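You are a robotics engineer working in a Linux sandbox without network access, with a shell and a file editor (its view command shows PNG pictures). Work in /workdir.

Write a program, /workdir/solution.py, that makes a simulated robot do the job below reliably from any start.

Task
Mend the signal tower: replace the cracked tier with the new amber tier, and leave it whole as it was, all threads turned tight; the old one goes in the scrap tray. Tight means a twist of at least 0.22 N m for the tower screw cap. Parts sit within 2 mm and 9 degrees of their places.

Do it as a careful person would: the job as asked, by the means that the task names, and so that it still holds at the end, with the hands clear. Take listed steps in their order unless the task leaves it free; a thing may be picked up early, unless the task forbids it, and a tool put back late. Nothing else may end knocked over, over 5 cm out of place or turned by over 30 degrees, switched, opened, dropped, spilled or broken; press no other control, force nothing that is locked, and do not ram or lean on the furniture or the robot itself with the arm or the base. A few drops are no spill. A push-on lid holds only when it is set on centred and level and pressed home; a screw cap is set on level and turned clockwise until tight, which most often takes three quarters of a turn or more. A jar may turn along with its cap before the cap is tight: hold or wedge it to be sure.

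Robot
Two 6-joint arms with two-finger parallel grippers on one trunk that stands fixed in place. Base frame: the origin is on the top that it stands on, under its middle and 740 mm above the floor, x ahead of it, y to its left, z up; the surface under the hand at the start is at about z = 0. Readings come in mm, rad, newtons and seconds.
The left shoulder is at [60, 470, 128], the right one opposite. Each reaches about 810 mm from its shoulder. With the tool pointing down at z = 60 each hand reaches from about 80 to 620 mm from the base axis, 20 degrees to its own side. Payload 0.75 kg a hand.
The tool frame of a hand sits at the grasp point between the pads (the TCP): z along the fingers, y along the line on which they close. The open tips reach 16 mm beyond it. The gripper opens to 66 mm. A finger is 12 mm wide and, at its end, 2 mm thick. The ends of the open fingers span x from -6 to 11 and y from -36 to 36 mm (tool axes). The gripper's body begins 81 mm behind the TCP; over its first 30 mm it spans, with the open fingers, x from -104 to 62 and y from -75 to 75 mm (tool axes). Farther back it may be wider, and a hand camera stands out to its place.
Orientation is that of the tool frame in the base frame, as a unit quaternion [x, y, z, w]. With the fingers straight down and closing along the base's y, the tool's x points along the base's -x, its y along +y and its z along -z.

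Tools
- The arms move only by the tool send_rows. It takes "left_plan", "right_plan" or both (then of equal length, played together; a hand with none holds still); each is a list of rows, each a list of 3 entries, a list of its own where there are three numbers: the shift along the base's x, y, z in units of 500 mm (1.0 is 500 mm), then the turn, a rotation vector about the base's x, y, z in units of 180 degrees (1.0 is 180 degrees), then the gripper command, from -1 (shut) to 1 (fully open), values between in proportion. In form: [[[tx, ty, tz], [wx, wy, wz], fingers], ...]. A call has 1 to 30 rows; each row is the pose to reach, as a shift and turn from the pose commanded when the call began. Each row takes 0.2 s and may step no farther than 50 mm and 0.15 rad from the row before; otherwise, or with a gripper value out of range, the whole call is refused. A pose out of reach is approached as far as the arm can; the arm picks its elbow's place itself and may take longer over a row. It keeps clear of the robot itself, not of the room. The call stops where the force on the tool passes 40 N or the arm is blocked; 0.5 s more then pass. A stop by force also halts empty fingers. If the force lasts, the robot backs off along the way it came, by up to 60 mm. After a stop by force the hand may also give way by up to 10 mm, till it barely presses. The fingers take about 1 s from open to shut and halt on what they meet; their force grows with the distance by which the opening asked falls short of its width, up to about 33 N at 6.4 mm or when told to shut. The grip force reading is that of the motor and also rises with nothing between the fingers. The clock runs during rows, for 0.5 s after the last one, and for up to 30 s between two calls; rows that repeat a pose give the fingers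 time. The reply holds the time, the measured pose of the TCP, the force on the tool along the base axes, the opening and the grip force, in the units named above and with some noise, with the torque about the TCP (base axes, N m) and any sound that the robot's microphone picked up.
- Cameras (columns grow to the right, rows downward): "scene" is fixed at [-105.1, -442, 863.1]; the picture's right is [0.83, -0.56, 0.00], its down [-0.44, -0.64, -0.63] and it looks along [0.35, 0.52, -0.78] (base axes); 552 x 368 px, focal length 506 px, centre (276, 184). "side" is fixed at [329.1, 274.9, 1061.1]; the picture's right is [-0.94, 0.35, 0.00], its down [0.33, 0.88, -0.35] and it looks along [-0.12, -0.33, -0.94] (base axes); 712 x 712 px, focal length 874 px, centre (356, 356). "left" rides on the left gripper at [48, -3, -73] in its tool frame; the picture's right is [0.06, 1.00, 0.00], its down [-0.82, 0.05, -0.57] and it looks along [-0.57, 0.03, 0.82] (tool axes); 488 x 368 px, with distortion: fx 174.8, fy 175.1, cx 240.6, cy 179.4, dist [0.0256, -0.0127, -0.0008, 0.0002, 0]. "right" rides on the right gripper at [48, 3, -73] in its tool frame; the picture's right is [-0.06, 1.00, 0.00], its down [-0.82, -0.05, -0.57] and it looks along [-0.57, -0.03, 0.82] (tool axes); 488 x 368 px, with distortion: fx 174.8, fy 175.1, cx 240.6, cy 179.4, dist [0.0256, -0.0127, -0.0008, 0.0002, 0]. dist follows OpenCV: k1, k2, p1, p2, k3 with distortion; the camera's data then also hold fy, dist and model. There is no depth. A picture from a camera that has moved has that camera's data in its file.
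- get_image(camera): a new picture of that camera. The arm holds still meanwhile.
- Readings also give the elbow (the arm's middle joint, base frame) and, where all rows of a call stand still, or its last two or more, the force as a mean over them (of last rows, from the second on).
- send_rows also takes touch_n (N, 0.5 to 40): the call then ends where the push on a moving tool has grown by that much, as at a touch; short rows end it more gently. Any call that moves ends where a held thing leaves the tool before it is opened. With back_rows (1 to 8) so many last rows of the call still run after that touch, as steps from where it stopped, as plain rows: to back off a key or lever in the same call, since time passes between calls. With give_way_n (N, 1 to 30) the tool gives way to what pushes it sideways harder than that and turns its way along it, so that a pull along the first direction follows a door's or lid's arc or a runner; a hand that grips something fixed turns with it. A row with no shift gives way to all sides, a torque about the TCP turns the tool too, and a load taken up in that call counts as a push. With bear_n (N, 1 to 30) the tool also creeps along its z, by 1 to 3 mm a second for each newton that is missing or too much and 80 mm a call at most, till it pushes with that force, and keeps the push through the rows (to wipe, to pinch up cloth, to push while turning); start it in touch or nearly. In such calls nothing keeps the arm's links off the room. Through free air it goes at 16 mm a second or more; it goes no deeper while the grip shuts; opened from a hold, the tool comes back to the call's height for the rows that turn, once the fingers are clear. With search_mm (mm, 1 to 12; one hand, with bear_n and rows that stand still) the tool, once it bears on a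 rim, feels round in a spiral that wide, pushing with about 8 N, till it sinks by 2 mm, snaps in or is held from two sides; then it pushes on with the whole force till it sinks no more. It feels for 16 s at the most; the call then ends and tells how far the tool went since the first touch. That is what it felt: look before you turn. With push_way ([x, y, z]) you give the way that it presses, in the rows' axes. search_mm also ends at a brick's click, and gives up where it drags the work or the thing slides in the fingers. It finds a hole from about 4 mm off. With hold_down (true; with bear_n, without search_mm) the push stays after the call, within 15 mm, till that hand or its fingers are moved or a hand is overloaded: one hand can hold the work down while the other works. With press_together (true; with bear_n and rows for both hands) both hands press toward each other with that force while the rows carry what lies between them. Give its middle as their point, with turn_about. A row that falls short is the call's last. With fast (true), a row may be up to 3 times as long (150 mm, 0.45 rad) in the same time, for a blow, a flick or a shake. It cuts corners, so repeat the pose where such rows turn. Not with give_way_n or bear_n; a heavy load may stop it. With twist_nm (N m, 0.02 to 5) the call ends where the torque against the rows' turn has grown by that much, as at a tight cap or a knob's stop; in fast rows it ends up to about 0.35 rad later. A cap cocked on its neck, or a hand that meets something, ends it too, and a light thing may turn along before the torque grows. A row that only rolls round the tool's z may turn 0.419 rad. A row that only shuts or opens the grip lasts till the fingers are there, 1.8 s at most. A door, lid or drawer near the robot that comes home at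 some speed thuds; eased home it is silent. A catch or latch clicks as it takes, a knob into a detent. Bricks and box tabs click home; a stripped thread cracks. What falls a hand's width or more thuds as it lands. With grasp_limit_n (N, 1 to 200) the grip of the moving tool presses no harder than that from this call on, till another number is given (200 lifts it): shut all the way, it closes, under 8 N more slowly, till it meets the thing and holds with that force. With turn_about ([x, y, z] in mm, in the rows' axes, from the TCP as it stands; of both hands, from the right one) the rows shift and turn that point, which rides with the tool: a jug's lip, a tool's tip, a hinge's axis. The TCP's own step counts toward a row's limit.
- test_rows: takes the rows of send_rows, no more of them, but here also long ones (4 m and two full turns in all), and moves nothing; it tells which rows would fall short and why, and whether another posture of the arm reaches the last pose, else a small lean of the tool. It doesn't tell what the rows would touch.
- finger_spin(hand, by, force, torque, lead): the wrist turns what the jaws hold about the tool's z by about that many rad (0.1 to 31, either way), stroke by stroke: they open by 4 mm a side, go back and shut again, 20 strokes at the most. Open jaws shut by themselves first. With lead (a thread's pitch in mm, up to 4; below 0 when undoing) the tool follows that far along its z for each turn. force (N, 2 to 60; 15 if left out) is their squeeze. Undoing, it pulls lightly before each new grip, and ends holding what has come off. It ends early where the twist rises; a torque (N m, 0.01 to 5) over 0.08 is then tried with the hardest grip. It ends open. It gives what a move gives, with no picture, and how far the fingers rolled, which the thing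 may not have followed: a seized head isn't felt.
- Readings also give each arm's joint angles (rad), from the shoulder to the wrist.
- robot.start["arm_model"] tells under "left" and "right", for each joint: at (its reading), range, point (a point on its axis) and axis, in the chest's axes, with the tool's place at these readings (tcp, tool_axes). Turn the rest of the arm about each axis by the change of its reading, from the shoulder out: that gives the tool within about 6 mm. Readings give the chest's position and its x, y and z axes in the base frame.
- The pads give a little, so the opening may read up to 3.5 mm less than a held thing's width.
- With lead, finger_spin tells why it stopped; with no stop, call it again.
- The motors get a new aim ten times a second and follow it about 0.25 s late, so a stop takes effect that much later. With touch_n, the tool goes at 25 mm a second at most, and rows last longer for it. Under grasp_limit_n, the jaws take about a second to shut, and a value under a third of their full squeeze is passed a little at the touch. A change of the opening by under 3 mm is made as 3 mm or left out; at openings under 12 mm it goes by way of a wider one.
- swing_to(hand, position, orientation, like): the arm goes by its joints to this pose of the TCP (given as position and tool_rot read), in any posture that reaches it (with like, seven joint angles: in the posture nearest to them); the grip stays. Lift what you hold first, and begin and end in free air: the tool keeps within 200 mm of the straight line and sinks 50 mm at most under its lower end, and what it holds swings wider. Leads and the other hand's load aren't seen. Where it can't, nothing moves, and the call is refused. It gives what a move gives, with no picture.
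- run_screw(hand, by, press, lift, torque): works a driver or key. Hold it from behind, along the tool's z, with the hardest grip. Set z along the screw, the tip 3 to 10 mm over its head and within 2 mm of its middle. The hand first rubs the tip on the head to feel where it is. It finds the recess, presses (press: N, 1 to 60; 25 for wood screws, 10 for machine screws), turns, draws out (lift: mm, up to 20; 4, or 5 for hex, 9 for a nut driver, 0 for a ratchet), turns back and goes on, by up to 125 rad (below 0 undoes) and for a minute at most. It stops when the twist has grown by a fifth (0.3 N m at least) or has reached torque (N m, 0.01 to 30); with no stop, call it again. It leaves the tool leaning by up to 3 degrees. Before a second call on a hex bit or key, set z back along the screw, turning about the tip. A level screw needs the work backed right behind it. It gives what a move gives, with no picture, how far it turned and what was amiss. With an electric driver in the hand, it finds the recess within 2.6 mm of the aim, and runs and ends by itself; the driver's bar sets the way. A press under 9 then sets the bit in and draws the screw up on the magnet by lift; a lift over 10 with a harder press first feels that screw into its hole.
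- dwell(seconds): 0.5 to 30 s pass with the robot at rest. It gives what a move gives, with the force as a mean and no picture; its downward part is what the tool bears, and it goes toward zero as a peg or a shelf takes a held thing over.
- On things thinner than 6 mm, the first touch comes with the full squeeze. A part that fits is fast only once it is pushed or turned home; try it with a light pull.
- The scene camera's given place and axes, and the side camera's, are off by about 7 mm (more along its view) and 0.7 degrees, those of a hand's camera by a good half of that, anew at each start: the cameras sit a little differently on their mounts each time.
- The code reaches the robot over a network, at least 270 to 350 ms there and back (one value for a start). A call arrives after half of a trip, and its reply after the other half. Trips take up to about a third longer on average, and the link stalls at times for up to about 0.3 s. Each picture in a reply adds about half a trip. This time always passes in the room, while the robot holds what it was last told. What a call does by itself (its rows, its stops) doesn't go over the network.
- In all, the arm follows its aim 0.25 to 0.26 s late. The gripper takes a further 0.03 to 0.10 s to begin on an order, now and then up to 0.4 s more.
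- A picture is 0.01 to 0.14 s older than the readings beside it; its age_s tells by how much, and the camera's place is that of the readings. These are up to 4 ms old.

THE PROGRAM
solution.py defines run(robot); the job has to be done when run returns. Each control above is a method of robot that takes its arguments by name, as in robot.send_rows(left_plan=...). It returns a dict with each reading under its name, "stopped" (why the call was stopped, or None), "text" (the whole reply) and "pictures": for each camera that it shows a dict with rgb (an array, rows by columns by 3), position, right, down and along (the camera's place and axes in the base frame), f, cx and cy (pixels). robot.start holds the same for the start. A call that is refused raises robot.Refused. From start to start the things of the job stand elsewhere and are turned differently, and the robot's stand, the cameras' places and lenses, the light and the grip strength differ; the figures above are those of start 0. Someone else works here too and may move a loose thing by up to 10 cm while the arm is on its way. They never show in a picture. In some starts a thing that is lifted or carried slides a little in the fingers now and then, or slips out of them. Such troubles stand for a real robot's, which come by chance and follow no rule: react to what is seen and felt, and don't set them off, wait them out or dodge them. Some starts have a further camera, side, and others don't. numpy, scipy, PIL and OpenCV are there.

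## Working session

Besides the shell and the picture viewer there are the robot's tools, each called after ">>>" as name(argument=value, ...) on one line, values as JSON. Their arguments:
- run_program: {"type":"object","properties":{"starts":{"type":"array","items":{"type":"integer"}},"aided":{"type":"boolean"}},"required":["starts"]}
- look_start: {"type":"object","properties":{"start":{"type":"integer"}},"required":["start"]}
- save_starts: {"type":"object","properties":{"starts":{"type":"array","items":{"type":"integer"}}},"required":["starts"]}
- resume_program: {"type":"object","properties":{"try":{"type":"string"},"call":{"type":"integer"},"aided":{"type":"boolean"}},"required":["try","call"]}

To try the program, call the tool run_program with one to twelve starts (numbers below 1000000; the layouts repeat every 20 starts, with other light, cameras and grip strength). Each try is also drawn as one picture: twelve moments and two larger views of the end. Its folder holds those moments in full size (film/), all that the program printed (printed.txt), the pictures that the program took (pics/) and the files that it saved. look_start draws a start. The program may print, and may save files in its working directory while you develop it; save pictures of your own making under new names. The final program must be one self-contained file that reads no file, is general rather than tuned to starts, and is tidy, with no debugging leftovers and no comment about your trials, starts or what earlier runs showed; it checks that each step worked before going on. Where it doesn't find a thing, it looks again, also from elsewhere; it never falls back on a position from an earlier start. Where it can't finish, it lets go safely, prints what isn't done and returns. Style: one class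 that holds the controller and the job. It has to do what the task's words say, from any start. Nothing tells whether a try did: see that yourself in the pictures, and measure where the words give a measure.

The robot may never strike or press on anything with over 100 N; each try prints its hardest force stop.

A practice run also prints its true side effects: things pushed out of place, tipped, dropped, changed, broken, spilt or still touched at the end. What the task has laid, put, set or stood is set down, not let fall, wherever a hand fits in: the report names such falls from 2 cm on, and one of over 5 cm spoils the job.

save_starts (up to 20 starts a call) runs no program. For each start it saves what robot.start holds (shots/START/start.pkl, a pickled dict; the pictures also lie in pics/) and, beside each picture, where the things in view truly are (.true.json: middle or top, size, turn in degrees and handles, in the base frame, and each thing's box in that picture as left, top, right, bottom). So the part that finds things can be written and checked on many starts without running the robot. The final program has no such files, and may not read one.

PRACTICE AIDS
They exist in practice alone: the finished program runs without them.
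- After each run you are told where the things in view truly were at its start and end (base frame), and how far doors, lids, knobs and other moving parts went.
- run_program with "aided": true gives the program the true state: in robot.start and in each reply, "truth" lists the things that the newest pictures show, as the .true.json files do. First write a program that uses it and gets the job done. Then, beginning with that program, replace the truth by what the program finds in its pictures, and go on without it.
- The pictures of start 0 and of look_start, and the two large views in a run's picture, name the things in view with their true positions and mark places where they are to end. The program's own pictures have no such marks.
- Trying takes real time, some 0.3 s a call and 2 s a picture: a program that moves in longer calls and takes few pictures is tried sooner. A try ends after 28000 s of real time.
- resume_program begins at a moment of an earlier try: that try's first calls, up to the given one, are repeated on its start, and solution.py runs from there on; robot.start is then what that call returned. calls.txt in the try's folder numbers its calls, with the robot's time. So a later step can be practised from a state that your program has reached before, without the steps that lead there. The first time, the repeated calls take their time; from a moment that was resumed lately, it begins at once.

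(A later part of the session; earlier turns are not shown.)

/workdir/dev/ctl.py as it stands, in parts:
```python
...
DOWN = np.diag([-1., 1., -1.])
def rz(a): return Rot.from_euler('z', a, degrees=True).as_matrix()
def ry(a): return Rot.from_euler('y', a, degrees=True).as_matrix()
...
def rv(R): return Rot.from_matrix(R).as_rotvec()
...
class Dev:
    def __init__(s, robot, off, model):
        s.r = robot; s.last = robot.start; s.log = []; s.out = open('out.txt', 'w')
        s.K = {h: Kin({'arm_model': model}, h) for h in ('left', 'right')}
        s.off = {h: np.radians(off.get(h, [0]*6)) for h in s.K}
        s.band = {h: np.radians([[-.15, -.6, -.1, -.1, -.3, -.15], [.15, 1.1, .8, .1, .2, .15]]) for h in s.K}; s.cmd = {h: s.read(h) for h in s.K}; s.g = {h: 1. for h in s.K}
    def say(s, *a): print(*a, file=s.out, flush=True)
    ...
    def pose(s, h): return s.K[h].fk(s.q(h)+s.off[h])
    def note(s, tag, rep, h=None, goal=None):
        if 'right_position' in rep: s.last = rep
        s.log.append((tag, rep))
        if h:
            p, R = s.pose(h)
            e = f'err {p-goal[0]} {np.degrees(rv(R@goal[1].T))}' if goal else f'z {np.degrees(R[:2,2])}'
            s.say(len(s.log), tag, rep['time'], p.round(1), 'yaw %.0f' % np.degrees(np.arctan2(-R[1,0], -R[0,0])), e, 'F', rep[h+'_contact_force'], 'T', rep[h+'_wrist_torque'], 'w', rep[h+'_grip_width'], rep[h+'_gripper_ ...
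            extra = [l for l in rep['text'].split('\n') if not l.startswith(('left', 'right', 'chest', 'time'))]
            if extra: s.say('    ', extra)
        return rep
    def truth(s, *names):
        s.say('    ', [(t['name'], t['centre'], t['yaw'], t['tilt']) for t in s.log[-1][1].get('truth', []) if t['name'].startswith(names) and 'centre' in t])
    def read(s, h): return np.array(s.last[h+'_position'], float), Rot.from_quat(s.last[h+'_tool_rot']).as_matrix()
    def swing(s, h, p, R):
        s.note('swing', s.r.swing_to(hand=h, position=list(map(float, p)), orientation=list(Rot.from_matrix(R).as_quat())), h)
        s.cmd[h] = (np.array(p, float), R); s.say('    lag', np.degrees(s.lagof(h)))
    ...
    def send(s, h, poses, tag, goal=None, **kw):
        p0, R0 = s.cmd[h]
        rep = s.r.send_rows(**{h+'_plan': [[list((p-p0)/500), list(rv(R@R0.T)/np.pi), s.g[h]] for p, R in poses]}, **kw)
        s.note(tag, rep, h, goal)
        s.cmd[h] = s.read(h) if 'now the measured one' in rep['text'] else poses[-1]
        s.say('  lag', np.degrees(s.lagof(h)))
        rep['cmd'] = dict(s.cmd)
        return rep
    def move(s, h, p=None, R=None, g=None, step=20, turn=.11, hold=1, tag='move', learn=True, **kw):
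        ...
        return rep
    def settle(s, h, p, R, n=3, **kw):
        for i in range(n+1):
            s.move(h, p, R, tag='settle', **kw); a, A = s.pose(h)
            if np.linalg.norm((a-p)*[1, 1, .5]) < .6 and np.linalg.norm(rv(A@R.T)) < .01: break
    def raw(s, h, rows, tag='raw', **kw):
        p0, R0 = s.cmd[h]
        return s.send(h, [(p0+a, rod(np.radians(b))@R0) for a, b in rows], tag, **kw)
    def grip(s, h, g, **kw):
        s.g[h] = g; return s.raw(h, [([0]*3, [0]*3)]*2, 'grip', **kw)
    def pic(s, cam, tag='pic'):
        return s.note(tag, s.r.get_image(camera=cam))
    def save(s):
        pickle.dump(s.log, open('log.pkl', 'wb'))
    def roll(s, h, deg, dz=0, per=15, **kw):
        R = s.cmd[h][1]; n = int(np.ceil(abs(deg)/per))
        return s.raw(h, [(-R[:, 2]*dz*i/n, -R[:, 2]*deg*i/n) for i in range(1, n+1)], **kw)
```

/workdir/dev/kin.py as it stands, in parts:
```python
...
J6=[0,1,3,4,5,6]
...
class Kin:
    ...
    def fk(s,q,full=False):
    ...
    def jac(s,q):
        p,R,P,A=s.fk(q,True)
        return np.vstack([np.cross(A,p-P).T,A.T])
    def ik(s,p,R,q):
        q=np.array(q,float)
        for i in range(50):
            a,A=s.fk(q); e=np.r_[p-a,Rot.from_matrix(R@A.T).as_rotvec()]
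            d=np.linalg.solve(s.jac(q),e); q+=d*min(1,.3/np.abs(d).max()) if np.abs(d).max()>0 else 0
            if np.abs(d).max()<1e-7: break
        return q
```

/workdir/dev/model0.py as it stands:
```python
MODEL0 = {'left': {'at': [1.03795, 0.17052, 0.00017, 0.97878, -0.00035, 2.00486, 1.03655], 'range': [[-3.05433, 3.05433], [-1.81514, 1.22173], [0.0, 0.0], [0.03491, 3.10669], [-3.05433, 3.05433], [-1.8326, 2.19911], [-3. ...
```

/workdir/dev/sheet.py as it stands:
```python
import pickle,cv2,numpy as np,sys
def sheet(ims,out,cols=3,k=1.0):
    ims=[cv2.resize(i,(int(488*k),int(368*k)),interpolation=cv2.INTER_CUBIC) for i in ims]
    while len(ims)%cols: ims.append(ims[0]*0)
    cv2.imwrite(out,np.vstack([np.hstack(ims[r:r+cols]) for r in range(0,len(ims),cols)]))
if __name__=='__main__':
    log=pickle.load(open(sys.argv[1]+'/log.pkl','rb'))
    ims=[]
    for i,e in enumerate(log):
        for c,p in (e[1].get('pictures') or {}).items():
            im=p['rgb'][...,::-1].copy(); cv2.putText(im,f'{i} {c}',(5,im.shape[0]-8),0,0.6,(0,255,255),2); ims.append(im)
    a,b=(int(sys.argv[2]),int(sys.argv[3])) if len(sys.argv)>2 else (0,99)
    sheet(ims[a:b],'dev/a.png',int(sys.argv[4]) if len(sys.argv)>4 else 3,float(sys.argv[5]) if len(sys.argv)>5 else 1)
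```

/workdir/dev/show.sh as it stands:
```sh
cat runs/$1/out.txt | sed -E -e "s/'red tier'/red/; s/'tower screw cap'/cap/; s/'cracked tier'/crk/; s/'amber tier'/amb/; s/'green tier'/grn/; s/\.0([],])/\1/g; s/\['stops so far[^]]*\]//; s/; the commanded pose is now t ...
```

```bash
cd /workdir; python3 - <<'E'
s=open('dev/ctl.py').read()
s=s.replace("[[-.15, -.6, -.1, -.1, -.3, -.15], [.15, 1.1, .8, .1, .2, .15]]","[[-.1, .1, .05, -.1, -.15, -.3], [.12, 2.15, .7, .15, .25, .3]]")
a=s.index("    def settle("); b=s.index("    def raw(")
s=s[:a]+'''    def settle(s, h, p, R, n=6, tol=(.5, .5, 1.2, .009, .009, .015), **kw):
        import itertools
        K = s.K[h]; tol = np.array(tol); lo, hi = s.band[h]
        STEP = np.radians([.15, .3, .25, .25, .25, .3]); NOISE = np.radians([.05, .1, .08, .08, .08, .15])
        c, C = s.pose(h)
        if np.linalg.norm(p-c) > 5 or np.linalg.norm(rv(R@C.T)) > .04: s.move(h, p, R, **kw)
        for i in range(n):
            q = s.q(h); c, C = s.pose(h); e = np.r_[p-c, rv(R@C.T)]/tol; J = K.jac(q+s.off[h])/tol[:, None]
            if e@e < 2: break
            best = (e@e, None)
            for m in itertools.product([False, True], repeat=6):
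                m = np.array(m)
                if not m.any(): continue
                d = np.zeros(6); x = np.linalg.lstsq(J[:, m], e, rcond=None)[0]
                d[m] = np.sign(x)*np.maximum(abs(x), STEP[m])
                cost = ((e-J@d)**2).sum()+((J*NOISE)[:, m]**2).sum()
                if cost < best[0]: best = (cost, d)
            d = best[1]
            if d is None: break
            lag = np.where(d > 0, lo, np.where(d < 0, hi, (lo+hi)/2))
            s.send(h, [K.fk(q+d-lag)]*2, 'settle', (p, R))
            got = s.q(h)-q
            s.say('   want', np.degrees(d), 'got', np.degrees(got))
            stuck = abs(got) < STEP/4
            lo += np.where(d > 0, np.where(stuck, -STEP/2, .3*(got-d)), 0); hi += np.where(d < 0, np.where(stuck, STEP/2, .3*(got-d)), 0)
'''+s[b:]
open('dev/ctl.py','w').write(s)
E
cat > dev/e6.py <<'E'
def run(robot):
    d = Dev(robot, {'right': [0.13, -0.82, -0.46, 1.87, -1.2, -2.68], 'left': [0, -.7, 0, 0, -1.3, 0]}, MODEL0)
    T = np.array([220, -50, 0.]); h = 'right'; R = rz(0)@DOWN
    try:
        d.swing('left', [220, 200, 330], DOWN)
        d.move('left', [220, 90, 150], rz(-90)@ry(-50)@DOWN)
        d.swing(h, T+[0, 0, 260], rz(-70)@DOWN)
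        d.settle(h, T+[0, 0, 220], rz(-70)@DOWN); d.settle(h, T+[0, 0, 194], rz(-70)@DOWN); d.grip(h, -1)
        for stroke in range(7):
            d.roll(h, 300, 1.2); d.pic('left'); d.truth('tower', 'red')
            z = d.pose(h)[0][2]
            d.raw(h, [([0, 0, 4], [0, 0, 0])]*2)
            if d.pose(h)[0][2] > z+1.5: break
            d.raw(h, [([0, 0, -4], [0, 0, 0])]*2)
            d.grip(h, 1); d.roll(h, -300, per=20); d.settle(h, T+[0, 0, 194+stroke+1], rz(-70)@DOWN); d.grip(h, -1)
        p, R = d.pose(h)
        d.move(h, p+[0, 0, 15], step=5); d.pic('left'); d.truth('tower', 'red')
        d.move(h, T+[0, 0, 240], step=10); d.pic('left'); d.pic(h)
    finally:
        d.save()
E
cat > dev/mk.sh <<'E'
cat dev/kin.py dev/model0.py dev/ctl.py dev/$1.py > solution.py
E
bash dev/mk.sh e6
```

```text
(no output)
```

>>> run_program(starts=[0], aided=true)

```text
start 0: the program ran to its end; ended at 82 s after 45 calls; force stops 0; side effects: tw cap is still touched; picture: runs/010_start0/film.png
truly, at the start (base frame, mm): green tier middle [220.0, -50.0, 65.0], turned -90.0 degrees; amber tier middle [101.0, -24.0, 23.0], turned 144.0 degrees; red tier middle [220.0, -50.0, 145.0], turned -90.0 degrees; tower screw cap middle [220.0, -50.0, 177.0], turned -90.0 degrees; cracked tier middle [220.0, -50.0, 105.0], turned -90.0 degrees; scrap top [270.0, 190.0, 4.0], turned -87.0 degrees; scrap tray middle [270.0, 190.0, 20.0], turned -87.0 degrees; purple tier middle [330.0, -275.0, 23.0], turned -20.0 degrees; signal tower leaflet middle [551.0, 72.0, 133.0], turned -74.0 degrees; blue tier middle [260.0, -350.0, 23.0], turned -120.0 degrees
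truly, at the end (base frame, mm): green tier middle [220.0, -50.0, 65.0], turned -90.0 degrees; amber tier middle [101.0, -24.0, 23.0], turned 144.0 degrees; red tier middle [220.0, -50.0, 145.0], turned -90.0 degrees; tower screw cap middle [220.0, -49.0, 221.0], turned 27.0 degrees; cracked tier middle [220.0, -50.0, 105.0], turned -90.0 degrees; scrap top [270.0, 190.0, 4.0], turned -87.0 degrees; scrap tray middle [270.0, 190.0, 20.0], turned -87.0 degrees; purple tier middle [330.0, -275.0, 23.0], turned -20.0 degrees; signal tower leaflet middle [551.0, 72.0, 133.0], turned -74.0 degrees
```

```bash
cd /workdir; bash dev/show.sh 010_start0 | cut -c1-360; python3 dev/sheet.py runs/010_start0 0 9 3 1
```

```text
1 swing 1.3 [223.8 192.6 325.3] yaw 0 z [ 0.33 -0.46] F [4, -8.8, 5.7] T [0.2, 0.07, 0.06] w 65.9 0.1 lag [ 0.13 1.64 -0.09 -0.05 -0.11 0.11]
2 move 5.6 [219.4 90.3 149.4] yaw -90 err [-0.63 0.3 -0.64] [ 0.21 -0.05 -0.11] F [-0.4, -1.4, 3.1] T [0.01, -0.17, 0.17] w 65.9 0.0 lag [ 0.22 0.09 -0.06 -0.49 -0.16 0.59]
3 swing 7.7 [215.4 -44.3 267. ] yaw -67 z [-0.77 2.64] F [1.2, 3, 4.8] T [-0.17, 0.1, 0.03] w 65.9 0.0 lag [-0.06 0.23 0.04 -0.17 0.01 -0.3 ]
4 move 9.4 [221.2 -48.9 218.7] yaw -70 err [ 1.18 1.09 -1.3 ] [ 0.11 -0.16 -0.05] F [5.1, 14.4, 3.5] T [-0.19, 0.14, 0.02] w 65.9 0.0 lag [ 0.08 2.33 0.03 0.04 -0.07 -0.3 ]
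5 settle 10.7 [220.5 -50.4 218.2] yaw -70 err [ 0.48 -0.41 -1.76] [-0.24 -0.05 -0.11] F [-2.2, -5.5, -4.9] T [0.09, -0.12, 0.01] w 65.9 0.1 lag [ 0.03 1.03 1.18 -0.37 -0.54 0.09] want [ 0. 0. -0.26 0.25 0.62 0. ] got [ 0.02 -0.09 0.23 -0.02 0.23 0.09]
6 settle 11.9 [220.1 -50.3 219. ] yaw -70 err [ 0.07 -0.33 -0.96] [-0.24 -0.04 -0.11] F [-1.1, -6.4, -4.7] T [0.15, -0.12, 0.01] w 65.9 0.0 lag [ 0.06 1.12 1.03 -0.47 -0.36 0.05] want [ 0. 0. -0.34 0.25 0.25 0. ] got [ 0.05 -0. -0.15 0. 0.15 0.05]
7 move 13.4 [219.4 -49.3 194.6] yaw -70 err [-0.56 0.69 0.6 ] [-0.06 0.39 0.15] F [3.5, 11.5, 3.6] T [-0.22, -0.02, -0.04] w 65.9 0.1 lag [ 0.07 2.39 -0.44 -0.13 0.52 0.1 ]
8 settle 14.7 [220.2 -49.2 194.6] yaw -70 err [0.24 0.79 0.58] [-0.19 0.21 0.06] F [-1, 0, -1.5] T [0.16, -0.01, 0.02] w 65.9 0.0 lag [0.02 1.25 0.16 0.13 0.13 0.09] want [ 0. 0. 0. -0.25 0. 0. ] got [ 0.01 0.13 -0.19 -0.22 0.12 0.1 ]
9 settle 15.9 [219.9 -50.6 191.1] yaw -70 err [-0.13 -0.63 -2.94] [-0.19 0.21 0.03] F [5.4, 12.7, 3.7] T [-0.16, 0.13, -0.02] w 65.9 0.0 lag [-0.01 2.21 0.27 -0.12 0.03 0. ] want [ 0. -0.37 0.66 0. -0.55 0. ] got [-0.02 -0.31 1.14 -0. -0.83 0. ]
10 settle 17.2 [219.6 -50.7 191.9] yaw -70 err [-0.44 -0.66 -2.06] [-0.26 0.12 0.04] F [-1.8, -4.8, -4.3] T [0.1, -0.06, 0.01] w 65.9 0.1 lag [ 0.09 1.13 1.31 -0.23 -0.48 0.08] want [ 0. 0. -0.56 0. 0.39 0. ] got [ 0.08 -0.01 -0.16 -0.11 0.2 0.08]
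11 settle 18.4 [220.2 -49.5 194.9] yaw -70 err [0.24 0.49 0.9 ] [0.08 0. 0.05] F [-1.2, -2.6, -1.7] T [-0.14, 0.03, 0.02] w 65.9 0.1 lag [-0.03 1.14 0.71 -0.11 0.14 -0.05] want [ 0. 0. -0.27 0. 0. 0. ] got [-0.04 0.01 -0.58 0.02 0.21 -0.05]
12 grip 20.4 [220.3 -49.5 194.9] yaw -70 z [-0. 0.08] F [-0.3, -2.8, 0.1] T [-0.22, 0.13, 0.04] w 52.5 33.0 lag [-0.04 1.15 0.7 -0.11 0.14 -0.06]
13 raw 25.3 [220.6 -49.4 195.9] yaw -131 z [0.26 0.1 ] F [-4.2, -10.1, -9.1] T [-0.13, -0.38, 0] w 52.5 32.7 lag [ 0.03 1.1 0.82 -0.35 -0.03 0.7 ] [(red, [220, -50, 145], -90, 0), (cap, [220, -50, 178], -150, 0)]
15 raw 27.1 [220.6 -49.3 196. ] yaw -130 z [-0.06 -0.29] F [-4.1, -12.1, -14.8] T [0.21, -0.2, -0.06] w 52.5 33.2 lag [-0.03 1.46 1.03 -0.19 -0.12 0.28]
16 raw 28.3 [220.6 -49.4 195.9] yaw -130 z [-0.06 -0.29] F [-1.6, -4, -5.8] T [-0.27, -0.02, -0.07] w 52.5 33.0 lag [-0.04 1.46 0.29 -0.19 0.62 0.25]
17 grip 29.8 [220.7 -47.2 195.7] yaw -130 z [0.18 0.31] F [1.8, 3.6, 2] T [-0.21, 0.13, -0.03] w 65.9 0.1 lag [ 0.05 1.42 0.36 -0.19 -0.07 0.25]
18 raw 33.6 [220.2 -46.8 195.9] yaw -69 z [0.05 0.34] F [0.8, 3.6, 0.2] T [-0.17, 0, -0.05] w 65.9 0.1 lag [ 0.07 1.48 0.25 -0.07 0.01 -0.61]
19 settle 34.9 [220.6 -50. 193.1] yaw -70 err [ 0.64 0.01 -1.89] [-0.38 -0.22 -0.27] F [4, 9.4, 1.5] T [0.11, -0.01, 0.02] w 65.9 0.0 lag [-0. 2.41 -0.06 -0.05 -0.05 -0.04] want [ 0. -0.39 0.74 -0.25 0. 0.73] got [-0.01 -0.14 0.74 -0.41 0.01 0.99]
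20 settle 36.1 [219.4 -50.4 193.2] yaw -70 err [-0.56 -0.39 -1.78] [-0.43 0.1 -0.02] F [-0.1, -1.1, -4.8] T [0.17, -0.13, -0.04] w 65.9 0.1 lag [ 0.01 2.49 0.5 -0.32 0.08 0.35] want [ 0. -0.3 0. 0.25 0. -0.3 ] got [ 0. -0.06 0.06 0.28 0.15 -0.25]
21 settle 37.4 [219.3 -49.6 194.8] yaw -70 err [-0.67 0.38 -0.22] [-0.01 0.08 0.05] F [2.8, 6, -1.3] T [-0.23, 0.08, -0.01] w 65.9 0.0 lag [ 0. 2.54 0.36 -0.01 0.3 -0.03] want [ 0. -0.3 0. 0. -0.25 0. ] got [-0.01 -0.15 -0.07 0.13 -0.17 -0.08]
22 settle 38.7 [220.2 -50.1 195.1] yaw -70 err [ 0.22 -0.13 0.14] [-0.12 -0.27 0.05] F [-1.4, -5, -4.2] T [0.23, 0.01, 0] w 65.9 0.0 lag [ 0.04 1.22 0.44 -0.05 -0.03 0.07] want [ 0. 0. 0. -0.25 0. 0. ] got [ 0.03 -0.05 0. -0.36 0.03 0.03]
23 grip 40.3 [220.7 -50.2 195.1] yaw -70 z [ 0.27 -0.12] F [-2.1, -4.1, -0.4] T [-0.07, -0.08, 0] w 52.2 32.6 lag [-0.02 1.24 0.41 -0.06 -0.02 0.01]
24 raw 45.2 [220.2 -50.3 195.7] yaw -131 z [ 0.2 -0.05] F [0.6, -1.6, 3.1] T [0.41, 0.05, -0.08] w 52.2 33.2 lag [-0.01 1.14 0.69 0.03 -0.24 0.61] [(red, [220, -50, 145], -90, 0), (cap, [220, -50, 179], 149, 0)]
26 raw 47.0 [220.1 -50.3 195.7] yaw -130 z [ 0.15 -0.2 ] F [-2.8, -6.1, -16.4] T [0.23, -0.29, -0.05] w 52.2 33.0 lag [ 0. 1.23 1.3 0.03 -0.79 0.28]
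27 raw 48.2 [220.2 -50.3 195.7] yaw -130 z [ 0.15 -0.2 ] F [-0.8, 0.1, -7.1] T [-0.24, -0.1, -0.04] w 52.2 33.1 lag [-0.01 1.26 0.5 0.03 -0.01 0.24]
28 grip 49.7 [220.1 -50.3 195.7] yaw -130 z [ 0.16 -0.2 ] F [0.1, 0.6, -2] T [0.05, -0.09, 0] w 65.9 0.0 lag [ 0. 1.25 0.51 0.02 -0.02 0.11]
29 raw 53.5 [220.3 -50.1 195.7] yaw -69 z [ 0.29 -0.11] F [0.6, -2.6, -3] T [0.1, 0.01, 0] w 65.9 0.1 lag [ 0.03 1.21 0.57 -0.07 -0.16 -0.76]
30 grip 55.5 [220.4 -50.2 195.7] yaw -70 z [ 0.27 -0.12] F [-0.1, -1.3, -0.4] T [0.19, -0.2, 0] w 52.5 32.9 lag [ 0.01 1.21 0.57 -0.05 -0.15 0.05]
31 raw 60.4 [220.2 -50. 196.6] yaw -131 z [ 0.2 -0.06] F [-0.5, -0.3, 0.7] T [0.24, 0.02, -0.04] w 52.5 32.2 lag [-0. 1.21 0.64 0.03 -0.26 0.72] [(red, [220, -50, 145], -90, 0), (cap, [220, -50, 179], 88, 0)]
33 raw 62.1 [220.1 -50. 196.5] yaw -130 z [ 0.15 -0.2 ] F [-3.5, -6.9, -15.7] T [0.37, -0.04, -0.03] w 52.5 32.3 lag [ 0.01 1.3 1.27 0.03 -0.82 0.4 ]
34 raw 63.4 [220.1 -50. 196.5] yaw -130 z [ 0.15 -0.2 ] F [1, 1.2, -7.5] T [-0.07, 0.12, 0] w 52.5 32.3 lag [ 0.01 1.32 0.48 0.03 -0.06 0.27]
35 grip 64.9 [220.1 -50.1 196.5] yaw -130 z [ 0.16 -0.2 ] F [-1.2, -1.6, -2.9] T [0.19, -0.09, -0.01] w 65.9 0.0 lag [ 0.01 1.3 0.52 0.02 -0.07 -0.03]
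36 raw 68.7 [220.2 -50.4 196.6] yaw -69 z [ 0.22 -0.21] F [-0.8, -2.1, -2.5] T [0.06, 0.04, -0.01] w 65.9 0.0 lag [ 0.01 1.23 0.59 -0.04 -0.1 -0.68]
37 grip 70.7 [220.6 -50.5 196.5] yaw -70 z [ 0.14 -0.3 ] F [-2.4, -5.7, -2.2] T [0.01, -0.06, 0.01] w 52.5 33.3 lag [-0.06 1.31 0.49 -0. 0.04 -0.19]
38 raw 75.5 [220.2 -50.5 197.6] yaw -130 z [ 0.19 -0.31] F [-2.1, -6.3, -3.7] T [0.24, 0, 0.03] w 52.5 33.0 lag [ 0.01 1.28 0.56 -0.05 -0.01 0.47] [(red, [220, -50, 145], -90, 0), (cap, [220, -50, 181], 27, 1)]
40 raw 77.3 [220.2 -51.3 201.4] yaw -130 z [ 0.25 -0.41] F [-2.7, -6.3, -6] T [0.2, -0.03, 0] w 52.5 32.8 lag [ 0.01 1.17 0.78 -0.14 -0.03 0.22]
41 move 79.0 [220. -51.2 216.1] yaw -130 err [-0.19 0.08 -0.33] [-0.35 0.21 0.36] F [-4.3, -10.6, -6.8] T [0.22, -0.04, 0.02] w 52.5 33.0 lag [ 0.01 0.41 0.53 -0.06 0.14 -0.05] [(red, [220, -50, 145], -90, 0), (cap, [220, -51, 199], 27, 1)]
43 move 81.2 [219.7 -49.6 238.6] yaw -130 err [-0.33 0.4 -1.44] [-0. -0.01 0.11] F [-4, -12.6, -6.2] T [0.23, -0.04, -0.04] w 52.5 32.9 lag [-0.04 0.1 1. -0.05 -0.39 -0.27]
```

View /workdir/dev/a.png

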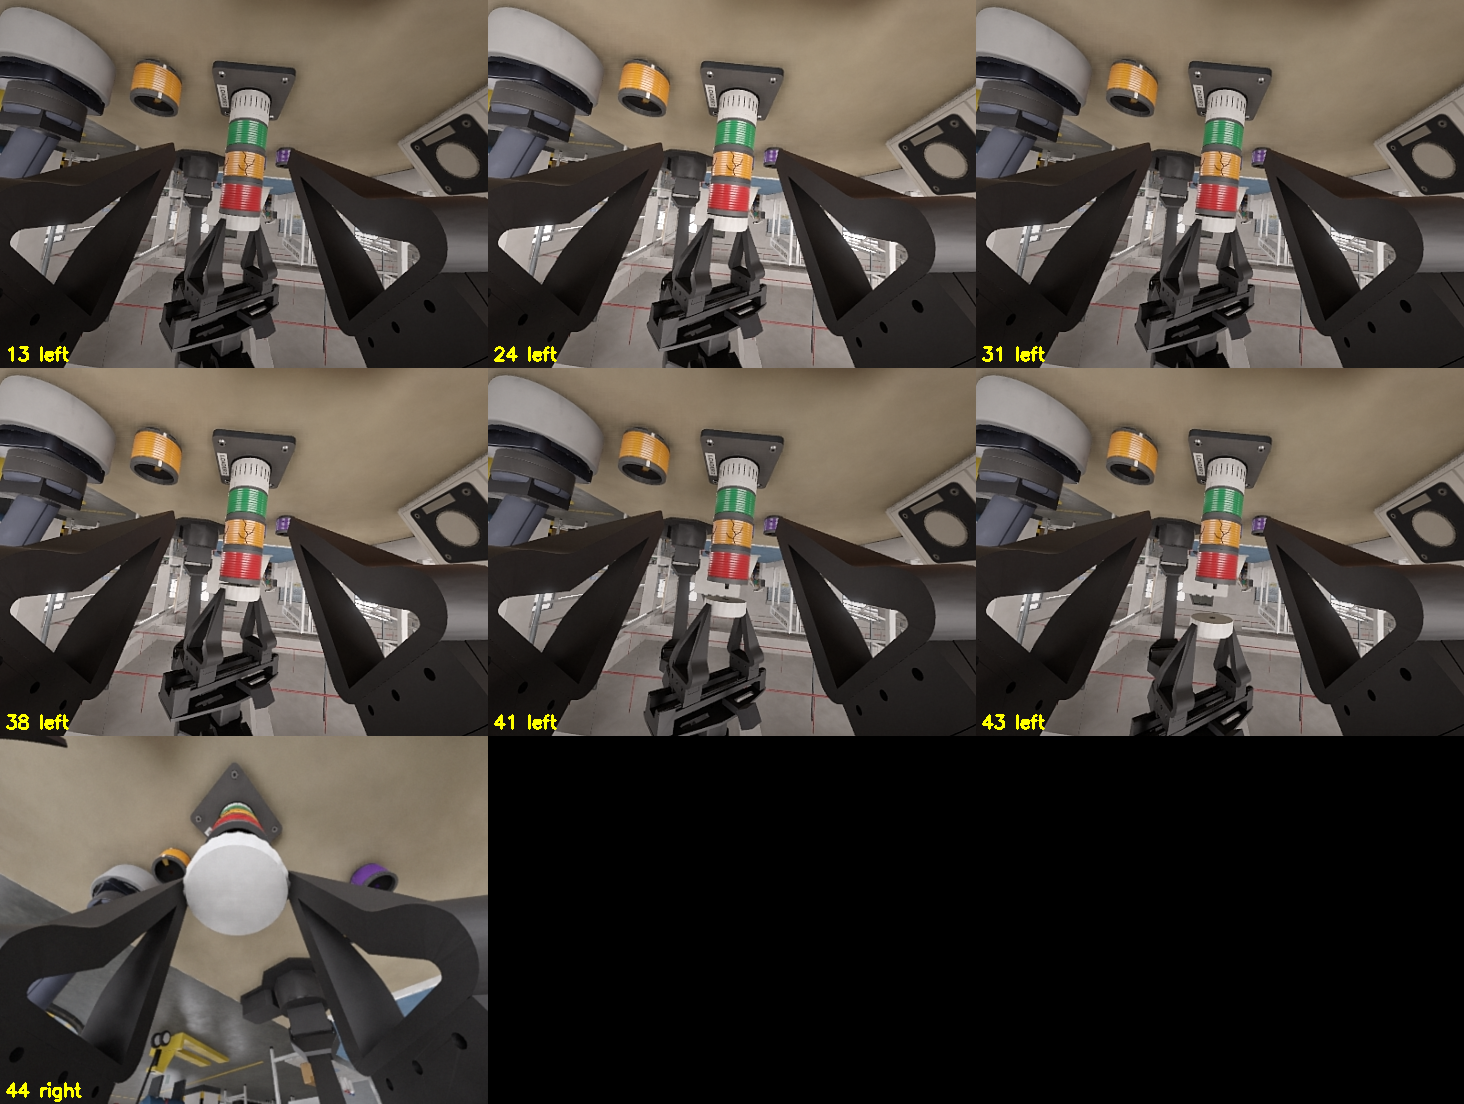

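```bash
cd /workdir; cat > dev/zoom.py <<'E'
import pickle,cv2,numpy as np,sys
# zoom.py run  idx:x0,y0,w,h ...
log=pickle.load(open(sys.argv[1]+'/log.pkl','rb')); ims=[]
for a in sys.argv[2:]:
    i,b=a.split(':'); x,y,w,h=map(int,b.split(','))
    p=list(log[int(i)][1]['pictures'].values())[0]['rgb'][y:y+h,x:x+w,::-1]
    p=(255*(p/255.)**.7).astype(np.uint8)
    ims.append(cv2.resize(p,(int(w*600/h),600),interpolation=cv2.INTER_CUBIC))
cv2.imwrite('dev/a.png',np.hstack(ims))
E
python3 dev/zoom.py runs/010_start0 41:195,175,80,100 43:195,175,80,110 38:195,175,80,100
```

```text
(no output)
```

View /workdir/dev/a.png

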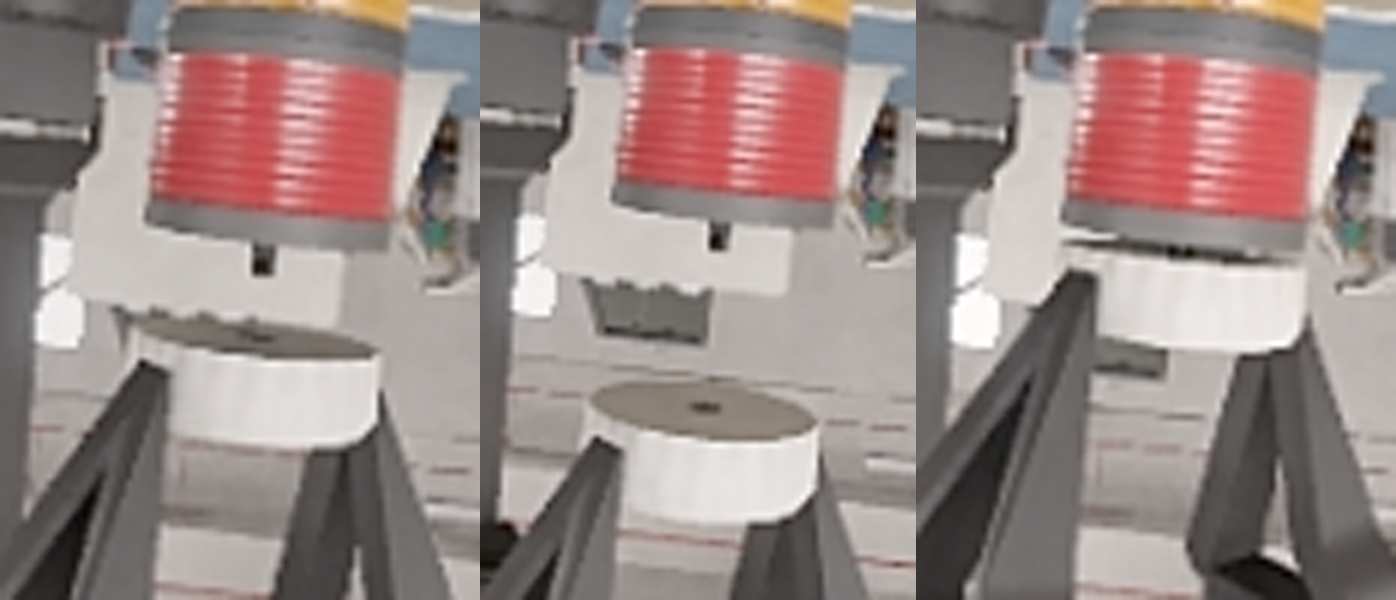

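```bash
cd /workdir; cat > dev/e7.py <<'E'
def run(robot):
    d = Dev(robot, {'right': [0.13, -0.82, -0.46, 1.87, -1.2, -2.68], 'left': [0, -.7, 0, 0, -1.3, 0]}, MODEL0)
    h = 'right'; d.g[h] = -1
    try:
        d.cmd['left'] = d.read('left'); d.cmd[h] = CMD
        R = rz(-130)@DOWN; P = np.array([220.2, -50.4, 197.5])
        for off in ([0, 0], [1.5, 0], [0, 2.5], [-3.5, 0]):
            d.say('OFFSET', off)
            d.settle(h, P+[*off, 12], R)
            d.move(h, P+[*off, -3], R, step=3, touch_n=15, learn=False); d.pic('left'); d.truth('tower', 'red')
            if d.pose(h)[0][2] > P[2]+2:
                d.raw(h, [([0]*3, [0]*3)]*3, 'search', bear_n=10, search_mm=6); d.pic('left'); d.truth('tower', 'red')
            p, _ = d.pose(h); d.move(h, p+[0, 0, 15], R, step=5)
    finally:
        d.save()
E
cat > dev/res.sh <<'E'
# res.sh script run call : build a resume script with the commanded pose of that call
python3 - "$@" <<'P'
import pickle,sys,numpy as np
e,run,call=sys.argv[1:4]; h=sys.argv[4] if len(sys.argv)>4 else 'right'
log=pickle.load(open(f'runs/{run}/log.pkl','rb'))
p,R=log[int(call)-1][1]['cmd'][h]
open('solution.py','w').write(''.join(open(f'dev/{n}.py').read()+'\n' for n in ('kin','model0','ctl'))+f'CMD=(np.array({p.tolist()}),np.array({R.tolist()}))\n'+open(f'dev/{e}.py').read())
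P
E
bash dev/res.sh e7 010_start0 43
```

```text
(no output)
```

>>> resume_program(try="runs/010_start0", call=43, aided=true)

```text
start 0: the program ran to its end; ended at 138 s after 29 calls; force stops 0; side effects: tw cap is still touched; picture: runs/011_start0/film.png
truly, at the start (base frame, mm): green tier middle [220.0, -50.0, 65.0], turned -90.0 degrees; amber tier middle [101.0, -24.0, 23.0], turned 144.0 degrees; red tier middle [220.0, -50.0, 145.0], turned -90.0 degrees; tower screw cap middle [220.0, -50.0, 177.0], turned -90.0 degrees; cracked tier middle [220.0, -50.0, 105.0], turned -90.0 degrees; scrap top [270.0, 190.0, 4.0], turned -87.0 degrees; scrap tray middle [270.0, 190.0, 20.0], turned -87.0 degrees; purple tier middle [330.0, -275.0, 23.0], turned -20.0 degrees; signal tower leaflet middle [551.0, 72.0, 133.0], turned -74.0 degrees; blue tier middle [260.0, -350.0, 23.0], turned -120.0 degrees
truly, at the end (base frame, mm): green tier middle [220.0, -50.0, 65.0], turned -90.0 degrees; amber tier middle [101.0, -24.0, 23.0], turned 144.0 degrees; red tier middle [220.0, -50.0, 145.0], turned -90.0 degrees; tower screw cap middle [221.0, -51.0, 196.0], turned 26.0 degrees; cracked tier middle [220.0, -50.0, 105.0], turned -90.0 degrees; scrap top [270.0, 190.0, 4.0], turned -87.0 degrees; scrap tray middle [270.0, 190.0, 20.0], turned -87.0 degrees; purple tier middle [330.0, -275.0, 23.0], turned -20.0 degrees; signal tower leaflet middle [551.0, 72.0, 133.0], turned -74.0 degrees; blue tier middle [260.0, -350.0, 23.0], turned -120.0 degrees
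```

```bash
cd /workdir; cat > dev/show.sh <<'E'
cat runs/$1/out.txt | grep -v -E '^ +(lag|want)' | sed -E -e "s/'red tier'/red/; s/'tower screw cap'/cap/; s/'cracked tier'/crk/; s/'amber tier'/amb/; s/'green tier'/grn/; s/\.0([],])/\1/g; s/'stops so far[^']*'//; s/; the commanded pose is now the measured one/ CMD=M/; s/\(the readings are from after the stop\)//; s/\[\]//" | paste -sd' ' | sed -E 's/ ([0-9]+ (raw|grip|settle|move|bear|dwell|search|swing|twist)|[A-Z]{4,})/\n\1/g; s/  +/ /g' | awk '{ if ($2=="settle") {last=$0; n++} else { if (n) print last " (n=" n ")"; n=0; print } }'
E
bash dev/show.sh $(ls runs | tail -1) | cut -c1-500
```

```text
OFFSET [0, 0]
1 move 82.7 [220.8 -49.7 207.6] yaw -130 err [ 0.65 0.72 -1.93] [-0.14 -0.01 -0.18] F [4.7, 13.8, 3.4] T [-0.22, 0.02, 0.01] w 52.5 33.4 
2 settle 83.9 [220.6 -50.6 209.2] yaw -130 err [ 0.44 -0.22 -0.28] [-0.4 0.01 -0.27] F [-2.8, -7, -5.6] T [0.19, -0.12, 0.02] w 52.5 32.6  (n=1)
3 move 86.0 [220.2 -50.6 197.1] yaw -130 err [ 0.02 -0.15 2.59] [ 0.12 -0.03 0.25] F [2.7, 10.4, 6.3] T [-0.61, -0.23, -0.1] w 52.5 32.9 [(red, [220, -50, 145], -90, 0), (cap, [220, -50, 180], 27, 0)]
5 move 88.2 [219.9 -50.3 207.7] yaw -130 err [-0.28 0.26 -4.36] [-0.44 0.1 0.18] F [-3.2, -7.1, -5.2] T [0.2, -0.15, -0.02] w 52.5 33.6 
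OFFSET [1.5, 0]
6 settle 89.5 [222.2 -50. 210.3] yaw -130 err [0.45 0.38 0.77] [-0.18 0.08 -0.06] F [-2.7, -6.3, -5.3] T [0.03, -0.01, 0] w 52.5 33.6  (n=1)
7 move 91.4 [222.3 -49.9 203.3] yaw -130 err [0.6 0.53 8.82] [ 0.27 -0.09 -0.07] F [3.5, 9.2, 10.3] T [-0.23, 0.1, -0.02] w 52.5 33.6 stopped in row 5 (right hand): the force on the tool changed by as much as was asked; the commanded pose now lies on the row's line, as far along as the tool got ["stopped in row 5 (right hand): the force on the tool changed by as much as was asked; the commanded pose now lies on the row's line, as far along as the tool got"] [(red, [220, -50, 145], -90, 0), (cap,
9 search 97.9 [219.8 -50.9 197.2] yaw -130 z [0.77 2.7 ] F [-0.6, -1.9, 2.5] T [0.18, -0.15, 0] w 52.5 32.5 stopped in row 3 (right hand): it sank and bears again, or is held from two sides CMD=M ['the right tool went since the first touch: [-2.5, -1.4, -6.2]', 'stopped in row 3 (right hand): it sank and bears again, or is held from two sides CMD=M'] [(red, [220, -50, 145], -90, 0), (cap, [220, -50, 180], 26, 0)]
11 move 100.1 [220.2 -51.7 219.2] yaw -130 err [ 0.41 -0.8 7.02] [ 0.64 -0.66 -0.14] F [-4.5, -11.2, -6] T [0.19, -0.12, -0.01] w 52.5 32.8 
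OFFSET [0, 2.5]
12 move 101.4 [220.6 -48.2 210.4] yaw -130 err [ 0.41 -0.25 0.92] [ 0.16 -0.13 0.09] F [-3.9, -11, -3.9] T [-0.24, 0.04, -0.01] w 52.5 32.4 
13 move 103.4 [219.6 -48. 205.9] yaw -130 err [-0.57 -0.06 11.44] [ 0.26 -0.08 0.05] F [-3.1, -10.6, -4.7] T [0.22, -0.02, 0.03] w 52.5 33.1 stopped in row 6 (right hand): the force on the tool changed by as much as was asked; the commanded pose now lies on the row's line, as far along as the tool got ["stopped in row 6 (right hand): the force on the tool changed by as much as was asked; the commanded pose now lies on the row's line, as far along as the tool got"] [(red, [220, -50, 145], -90, 0)
15 search 111.6 [220. -51.1 197.5] yaw -130 z [0.15 1.55] F [3.7, 6.9, 8.8] T [-0.18, 0.14, -0.01] w 52.5 32.5 stopped in row 3 (right hand): it sank and bears again, or is held from two sides CMD=M ['the right tool went since the first touch: [0.1, -4.6, -6.1]', 'stopped in row 3 (right hand): it sank and bears again, or is held from two sides CMD=M'] [(red, [220, -50, 145], -90, 0), (cap, [220, -50, 180], 26, 0)]
17 move 113.8 [220.7 -50.9 213. ] yaw -130 err [0.76 0.24 0.54] [ 0.36 -0.3 0.19] F [-4.2, -11.6, -5.2] T [0.18, -0.05, 0] w 52.5 32.9 
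OFFSET [-3.5, 0]
18 move 115.0 [217.5 -49.3 209.2] yaw -130 err [ 0.8 1.07 -0.26] [0.47 0.02 0.17] F [2.3, 2.7, 3.9] T [-0.2, -0.01, 0.03] w 52.5 32.8 
24 settle 122.6 [217.5 -48.7 209.1] yaw -130 err [ 0.8 1.67 -0.42] [0.73 0. 0.31] F [1.8, 4.1, -0.6] T [-0.2, 0, 0.02] w 52.5 33.3  (n=6)
25 move 124.7 [218.1 -48.3 203.5] yaw -130 err [1.42 2.09 9.05] [ 1.61 -0.85 0.25] F [3, 7.1, 8.9] T [0.19, -0.03, 0.03] w 52.5 33.2 [(red, [220, -50, 145], -90, 0), (cap, [219, -47, 186], 26, 2)]
27 search 135.4 [219.9 -51.1 197. ] yaw -130 z [0.61 2.5 ] F [0.9, 0, 1.3] T [-0.09, -0.17, -0.04] w 52.5 33.0 stopped in row 3 (right hand): it sank and bears again, or is held from two sides CMD=M ['the right tool went since the first touch: [1.6, -3, -6.5]', 'stopped in row 3 (right hand): it sank and bears again, or is held from two sides CMD=M'] [(red, [220, -50, 145], -90, 0), (cap, [220, -50, 180], 25, 0)]
29 move 137.6 [220.3 -52.1 213.4] yaw -129 err [ 0.46 -1. 1.42] [-0.5 -0.06 0.62] F [-4, -11.1, -5.5] T [0.16, -0.12, -0.04] w 52.5 33.1 
```

```bash
cd /workdir; cat > dev/e8.py <<'E'
def run(robot):
    d = Dev(robot, {'right': [0.13, -0.82, -0.46, 1.87, -1.2, -2.68], 'left': [0, -.7, 0, 0, -1.3, 0]}, MODEL0)
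    h = 'right'; d.g[h] = -1
    try:
        d.cmd['left'] = d.read('left'); d.cmd[h] = CMD
        R = rz(-130)@DOWN; P = np.array([220.2, -50.4, 197.5])
        d.settle(h, P+[0, 0, 10], R)
        d.raw(h, [([0]*3, [0]*3)]*3, 'search', bear_n=10, search_mm=6); d.pic('left'); d.truth('tower', 'red')
        for k in range(3):
            d.roll(h, -300, -.8, tag='twist', twist_nm=.2); d.pic('left'); d.truth('tower', 'red')
            d.grip(h, 1); d.roll(h, 300, per=20); d.settle(h, P+[0, 0, -k-2], R); d.grip(h, -1)
        for k in range(30):
            r = d.roll(h, -10, per=5); d.pic('left'); d.truth('tower', 'red')
            if abs(r[h+'_wrist_torque'][2]) > .2: break
        for k in range(8):
            r = d.roll(h, -2, per=1); d.pic('left'); d.truth('tower', 'red')
            if abs(r[h+'_wrist_torque'][2]) > .6: break
        d.grip(h, 1)
        p, R = d.pose(h); d.move(h, p+[0, 0, 50], R)
    finally:
        d.save()
E
bash dev/res.sh e8 010_start0 43
```

```text
(no output)
```

>>> resume_program(try="runs/010_start0", call=43, aided=true)

```text
start 0: the program crashed; ended at 118 s after 13 calls; force stops 0; side effects: none; picture: runs/012_start0/film.png
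truly, at the start (base frame, mm): green tier middle [220.0, -50.0, 65.0], turned -90.0 degrees; amber tier middle [101.0, -24.0, 23.0], turned 144.0 degrees; red tier middle [220.0, -50.0, 145.0], turned -90.0 degrees; tower screw cap middle [220.0, -50.0, 177.0], turned -90.0 degrees; cracked tier middle [220.0, -50.0, 105.0], turned -90.0 degrees; scrap top [270.0, 190.0, 4.0], turned -87.0 degrees; scrap tray middle [270.0, 190.0, 20.0], turned -87.0 degrees; purple tier middle [330.0, -275.0, 23.0], turned -20.0 degrees; signal tower leaflet middle [551.0, 72.0, 133.0], turned -74.0 degrees; blue tier middle [260.0, -350.0, 23.0], turned -120.0 degrees
truly, at the end (base frame, mm): green tier middle [220.0, -50.0, 65.0], turned -94.0 degrees; amber tier middle [101.0, -24.0, 23.0], turned 144.0 degrees; red tier middle [220.0, -50.0, 145.0], turned -93.0 degrees; tower screw cap middle [220.0, -50.0, 179.0], turned 151.0 degrees; cracked tier middle [220.0, -50.0, 105.0], turned -94.0 degrees; scrap top [270.0, 190.0, 4.0], turned -87.0 degrees; scrap tray middle [270.0, 190.0, 20.0], turned -87.0 degrees; purple tier middle [330.0, -275.0, 23.0], turned -20.0 degrees; signal tower leaflet middle [551.0, 72.0, 133.0], turned -74.0 degrees; blue tier middle [260.0, -350.0, 23.0], turned -120.0 degrees
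Traceback (most recent call last):
  File "solution.py", line 150, in run
    d.grip(h, 1); d.roll(h, 300, per=20); d.settle(h, P+[0, 0, -k-2], R); d.grip(h, -1)
                                          ~~~~~~~~^^^^^^^^^^^^^^^^^^^^^^
  File "solution.py", line 106, in settle
    if np.linalg.norm(p-c) > 5 or np.linalg.norm(rv(R@C.T)) > .04: s.move(h, p, R, **kw)
                                                                   ~~~~~~^^^^^^^^^^^^^^^
  File "solution.py", line 96, in move
    rep = s.send(h, poses+[poses[-1]]*hold, tag, (p, R), **kw)
  File "solution.py", line 78, in send
    rep = s.r.send_rows(**{h+'_plan': [[list((p-p0)/500), list(rv(R@R0.T)/np.pi), s.g[h]] for p, R in poses]}, **kw)
Refused: row 1 steps farther than a row can; nothing moved
```

```bash
cd /workdir; sed -i "s/rep\['stopped'\] or '')/(rep['stopped'] or '').split('): ')[-1])/; s/'chest', 'time'))\]/'chest', 'time', 'stop'))]/" dev/ctl.py; bash dev/show.sh $(ls runs | tail -1) | cut -c1-300
```

```text
1 move 82.6 [220.8 -49.7 205.9] yaw -130 err [ 0.56 0.65 -1.63] [-0.14 -0.01 -0.19] F [4.7, 13.7, 3.4] T [-0.22, 0.02, 0] w 52.5 33.4 
6 settle 89.0 [220.1 -50.2 207.1] yaw -130 err [-0.15 0.23 -0.44] [-0.23 0.19 0.22] F [-1.9, -3.5, -3] T [0.11, -0.02, -0.02] w 52.5 33.2  (n=5)
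7 search 107.0 [220.5 -50.7 194.4] yaw -130 z [1.73 1.86] F [6.7, 3.8, 21.5] T [-0.35, -0.05, -0.05] w 52.5 32.3 ['the right tool went since the first touch: [0.1, 0.2, -2.7]'] [(red, [220, -50, 145], -90, 0), (cap, [220, -50, 180], 27, 0)]
9 twist 111.9 [220.1 -50.3 191.2] yaw -8 z [2.11 1.78] F [-0.3, -1.4, -0.4] T [0.54, 0.04, -0.03] w 52.5 33.0 stopped in row 18 (right hand): the torque grew by the amount asked CMD=M ['stopped in row 18 (right hand): the torque grew by the amount asked CMD=M'] [(red, [220, -50, 145], -93, 0), (cap,
11 grip 113.9 [219.6 -50.1 191.1] yaw -7 z [2. 1.82] F [-0.9, -0.8, -0.5] T [0.14, -0.11, -0.03] w 65.5 0.1 
12 raw 117.4 [218.6 -50.1 194. ] yaw -112 z [2.77 0.16] F [1.6, 4.1, 4.5] T [-0.15, 0.13, -0.08] w 65.5 0.0 
```

```bash
cd /workdir; cat > dev/an9.py <<'E'
import pickle,sys,numpy as np
sys.path.insert(0,'dev')
from kin import *
from model0 import MODEL0
np.set_printoptions(precision=2,suppress=True,linewidth=200)
for run,h,st in (('010_start0','right',0),('009_start8','right',8),('009_start8','left',8),('009_start15','left',15),('009_start15','right',15)):
    log=pickle.load(open(f'runs/{run}/log.pkl','rb'))
    K=Kin(pickle.load(open(f'shots/{st}/start.pkl','rb')),h)
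    L=[];T=[];prev=None
    for tag,r in log:
        if 'cmd' not in r: continue
        q=K.ik(np.array(r[h+'_position'],float),Rot.from_quat(r[h+'_tool_rot']).as_matrix(),np.array(r[h+'_joint angles'])[J6])
        if prev is not None and np.allclose(prev,r['cmd'][h][0]): continue
        prev=r['cmd'][h][0]
        lag=q-K.ik(*r['cmd'][h],q); J=K.jac(q); J[:3]/=1000
        L.append(np.degrees(lag)); T.append(J.T@np.r_[r[h+'_contact_force'],r[h+'_wrist_torque']])
    L=np.array(L)[1:];T=np.array(T)[1:]
    print(run,h,len(L))
    for j in range(6):
        c=np.polyfit(T[:,j],L[:,j],1); print('  ',j,'deg/Nm %.3f  off %.2f  res %.2f  sd %.2f'%(c[0],c[1],np.std(L[:,j]-np.polyval(c,T[:,j])),L[:,j].std()),'tau',np.percentile(T[:,j],[5,95]))
E
python3 dev/an9.py; cat dev/e5.py
```

```text
010_start0 right 25
   0 deg/Nm 0.031  off 0.01  res 0.03  sd 0.03 tau [-0.57  0.39]
   1 deg/Nm -0.071  off 1.55  res 0.59  sd 0.61 tau [-0.71  6.04]
   2 deg/Nm 0.116  off 0.43  res 0.28  sd 0.44 tau [-3.51  5.82]
   3 deg/Nm 0.722  off -0.11  res 0.11  sd 0.15 tau [-0.24  0.23]
   4 deg/Nm -0.073  off -0.07  res 0.32  sd 0.34 tau [-2.45  2.13]
   5 deg/Nm 3.548  off 0.12  res 0.23  sd 0.26 tau [-0.03  0.07]
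009_start8 right 114
   0 deg/Nm 0.021  off -0.01  res 0.06  sd 0.06 tau [-0.46  0.42]
   1 deg/Nm 0.230  off 1.52  res 0.57  sd 0.60 tau [-1.1   1.93]
   2 deg/Nm 0.106  off 0.52  res 0.25  sd 0.31 tau [-3.45  1.95]
   3 deg/Nm 0.299  off -0.03  res 0.13  sd 0.14 tau [-0.21  0.2 ]
   4 deg/Nm 0.020  off 0.00  res 0.17  sd 0.17 tau [-2.45  0.64]
   5 deg/Nm 0.108  off -0.12  res 0.11  sd 0.11 tau [-0.03  0.05]
009_start8 left 0
def run(robot):
    d = Dev(robot, {}, robot.start['arm_model'])
    h = 'right'; K = d.K[h]
    try:
        d.swing('left', [220, 300, 330], DOWN)
        d.swing(h, [200, -60, 280], rz(30)@DOWN)
        d.move(h, [200, -60, 250], rz(30)@DOWN)
        res = []
        for j, st, n in ((0, .08, 9), (1, .2, 14), (2, .12, 12), (3, .1, 8), (4, .1, 9)):
            for sg in (1, -1):
                qc = K.ik(*d.cmd[h], d.q(h)); qc[j] -= sg*np.radians(1.5 if j in (1, 2) else .6)
                d.send(h, [K.fk(qc)]*2, 'pre'); q0 = d.q(h); out = []
                lag0 = d.lagof(h)[j]
                qc[j] += sg*np.radians([0, 1, .3, 0, 0][j])
                for k in range(n):
                    qc[j] += sg*np.radians(st); d.send(h, [K.fk(qc)], 'step'); out.append(np.degrees(d.lagof(h)[j]))
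                res.append(f'j{j} {sg*st} lag0 {np.degrees(lag0):.2f} {np.array(out)}')
        open('res.txt', 'w').write('\n'.join(res)+'\n')
    finally:
        d.save()Traceback (most recent call last):
  File "/workdir/dev/an9.py", line 20, in <module>
    c=np.polyfit(T[:,j],L[:,j],1); print('  ',j,'deg/Nm %.3f  off %.2f  res %.2f  sd %.2f'%(c[0],c[1],np.std(L[:,j]-np.polyval(c,T[:,j])),L[:,j].std()),'tau',np.percentile(T[:,j],[5,95]))
    raise TypeError("expected non-empty vector for x")
TypeError: expected non-empty vector for x
```

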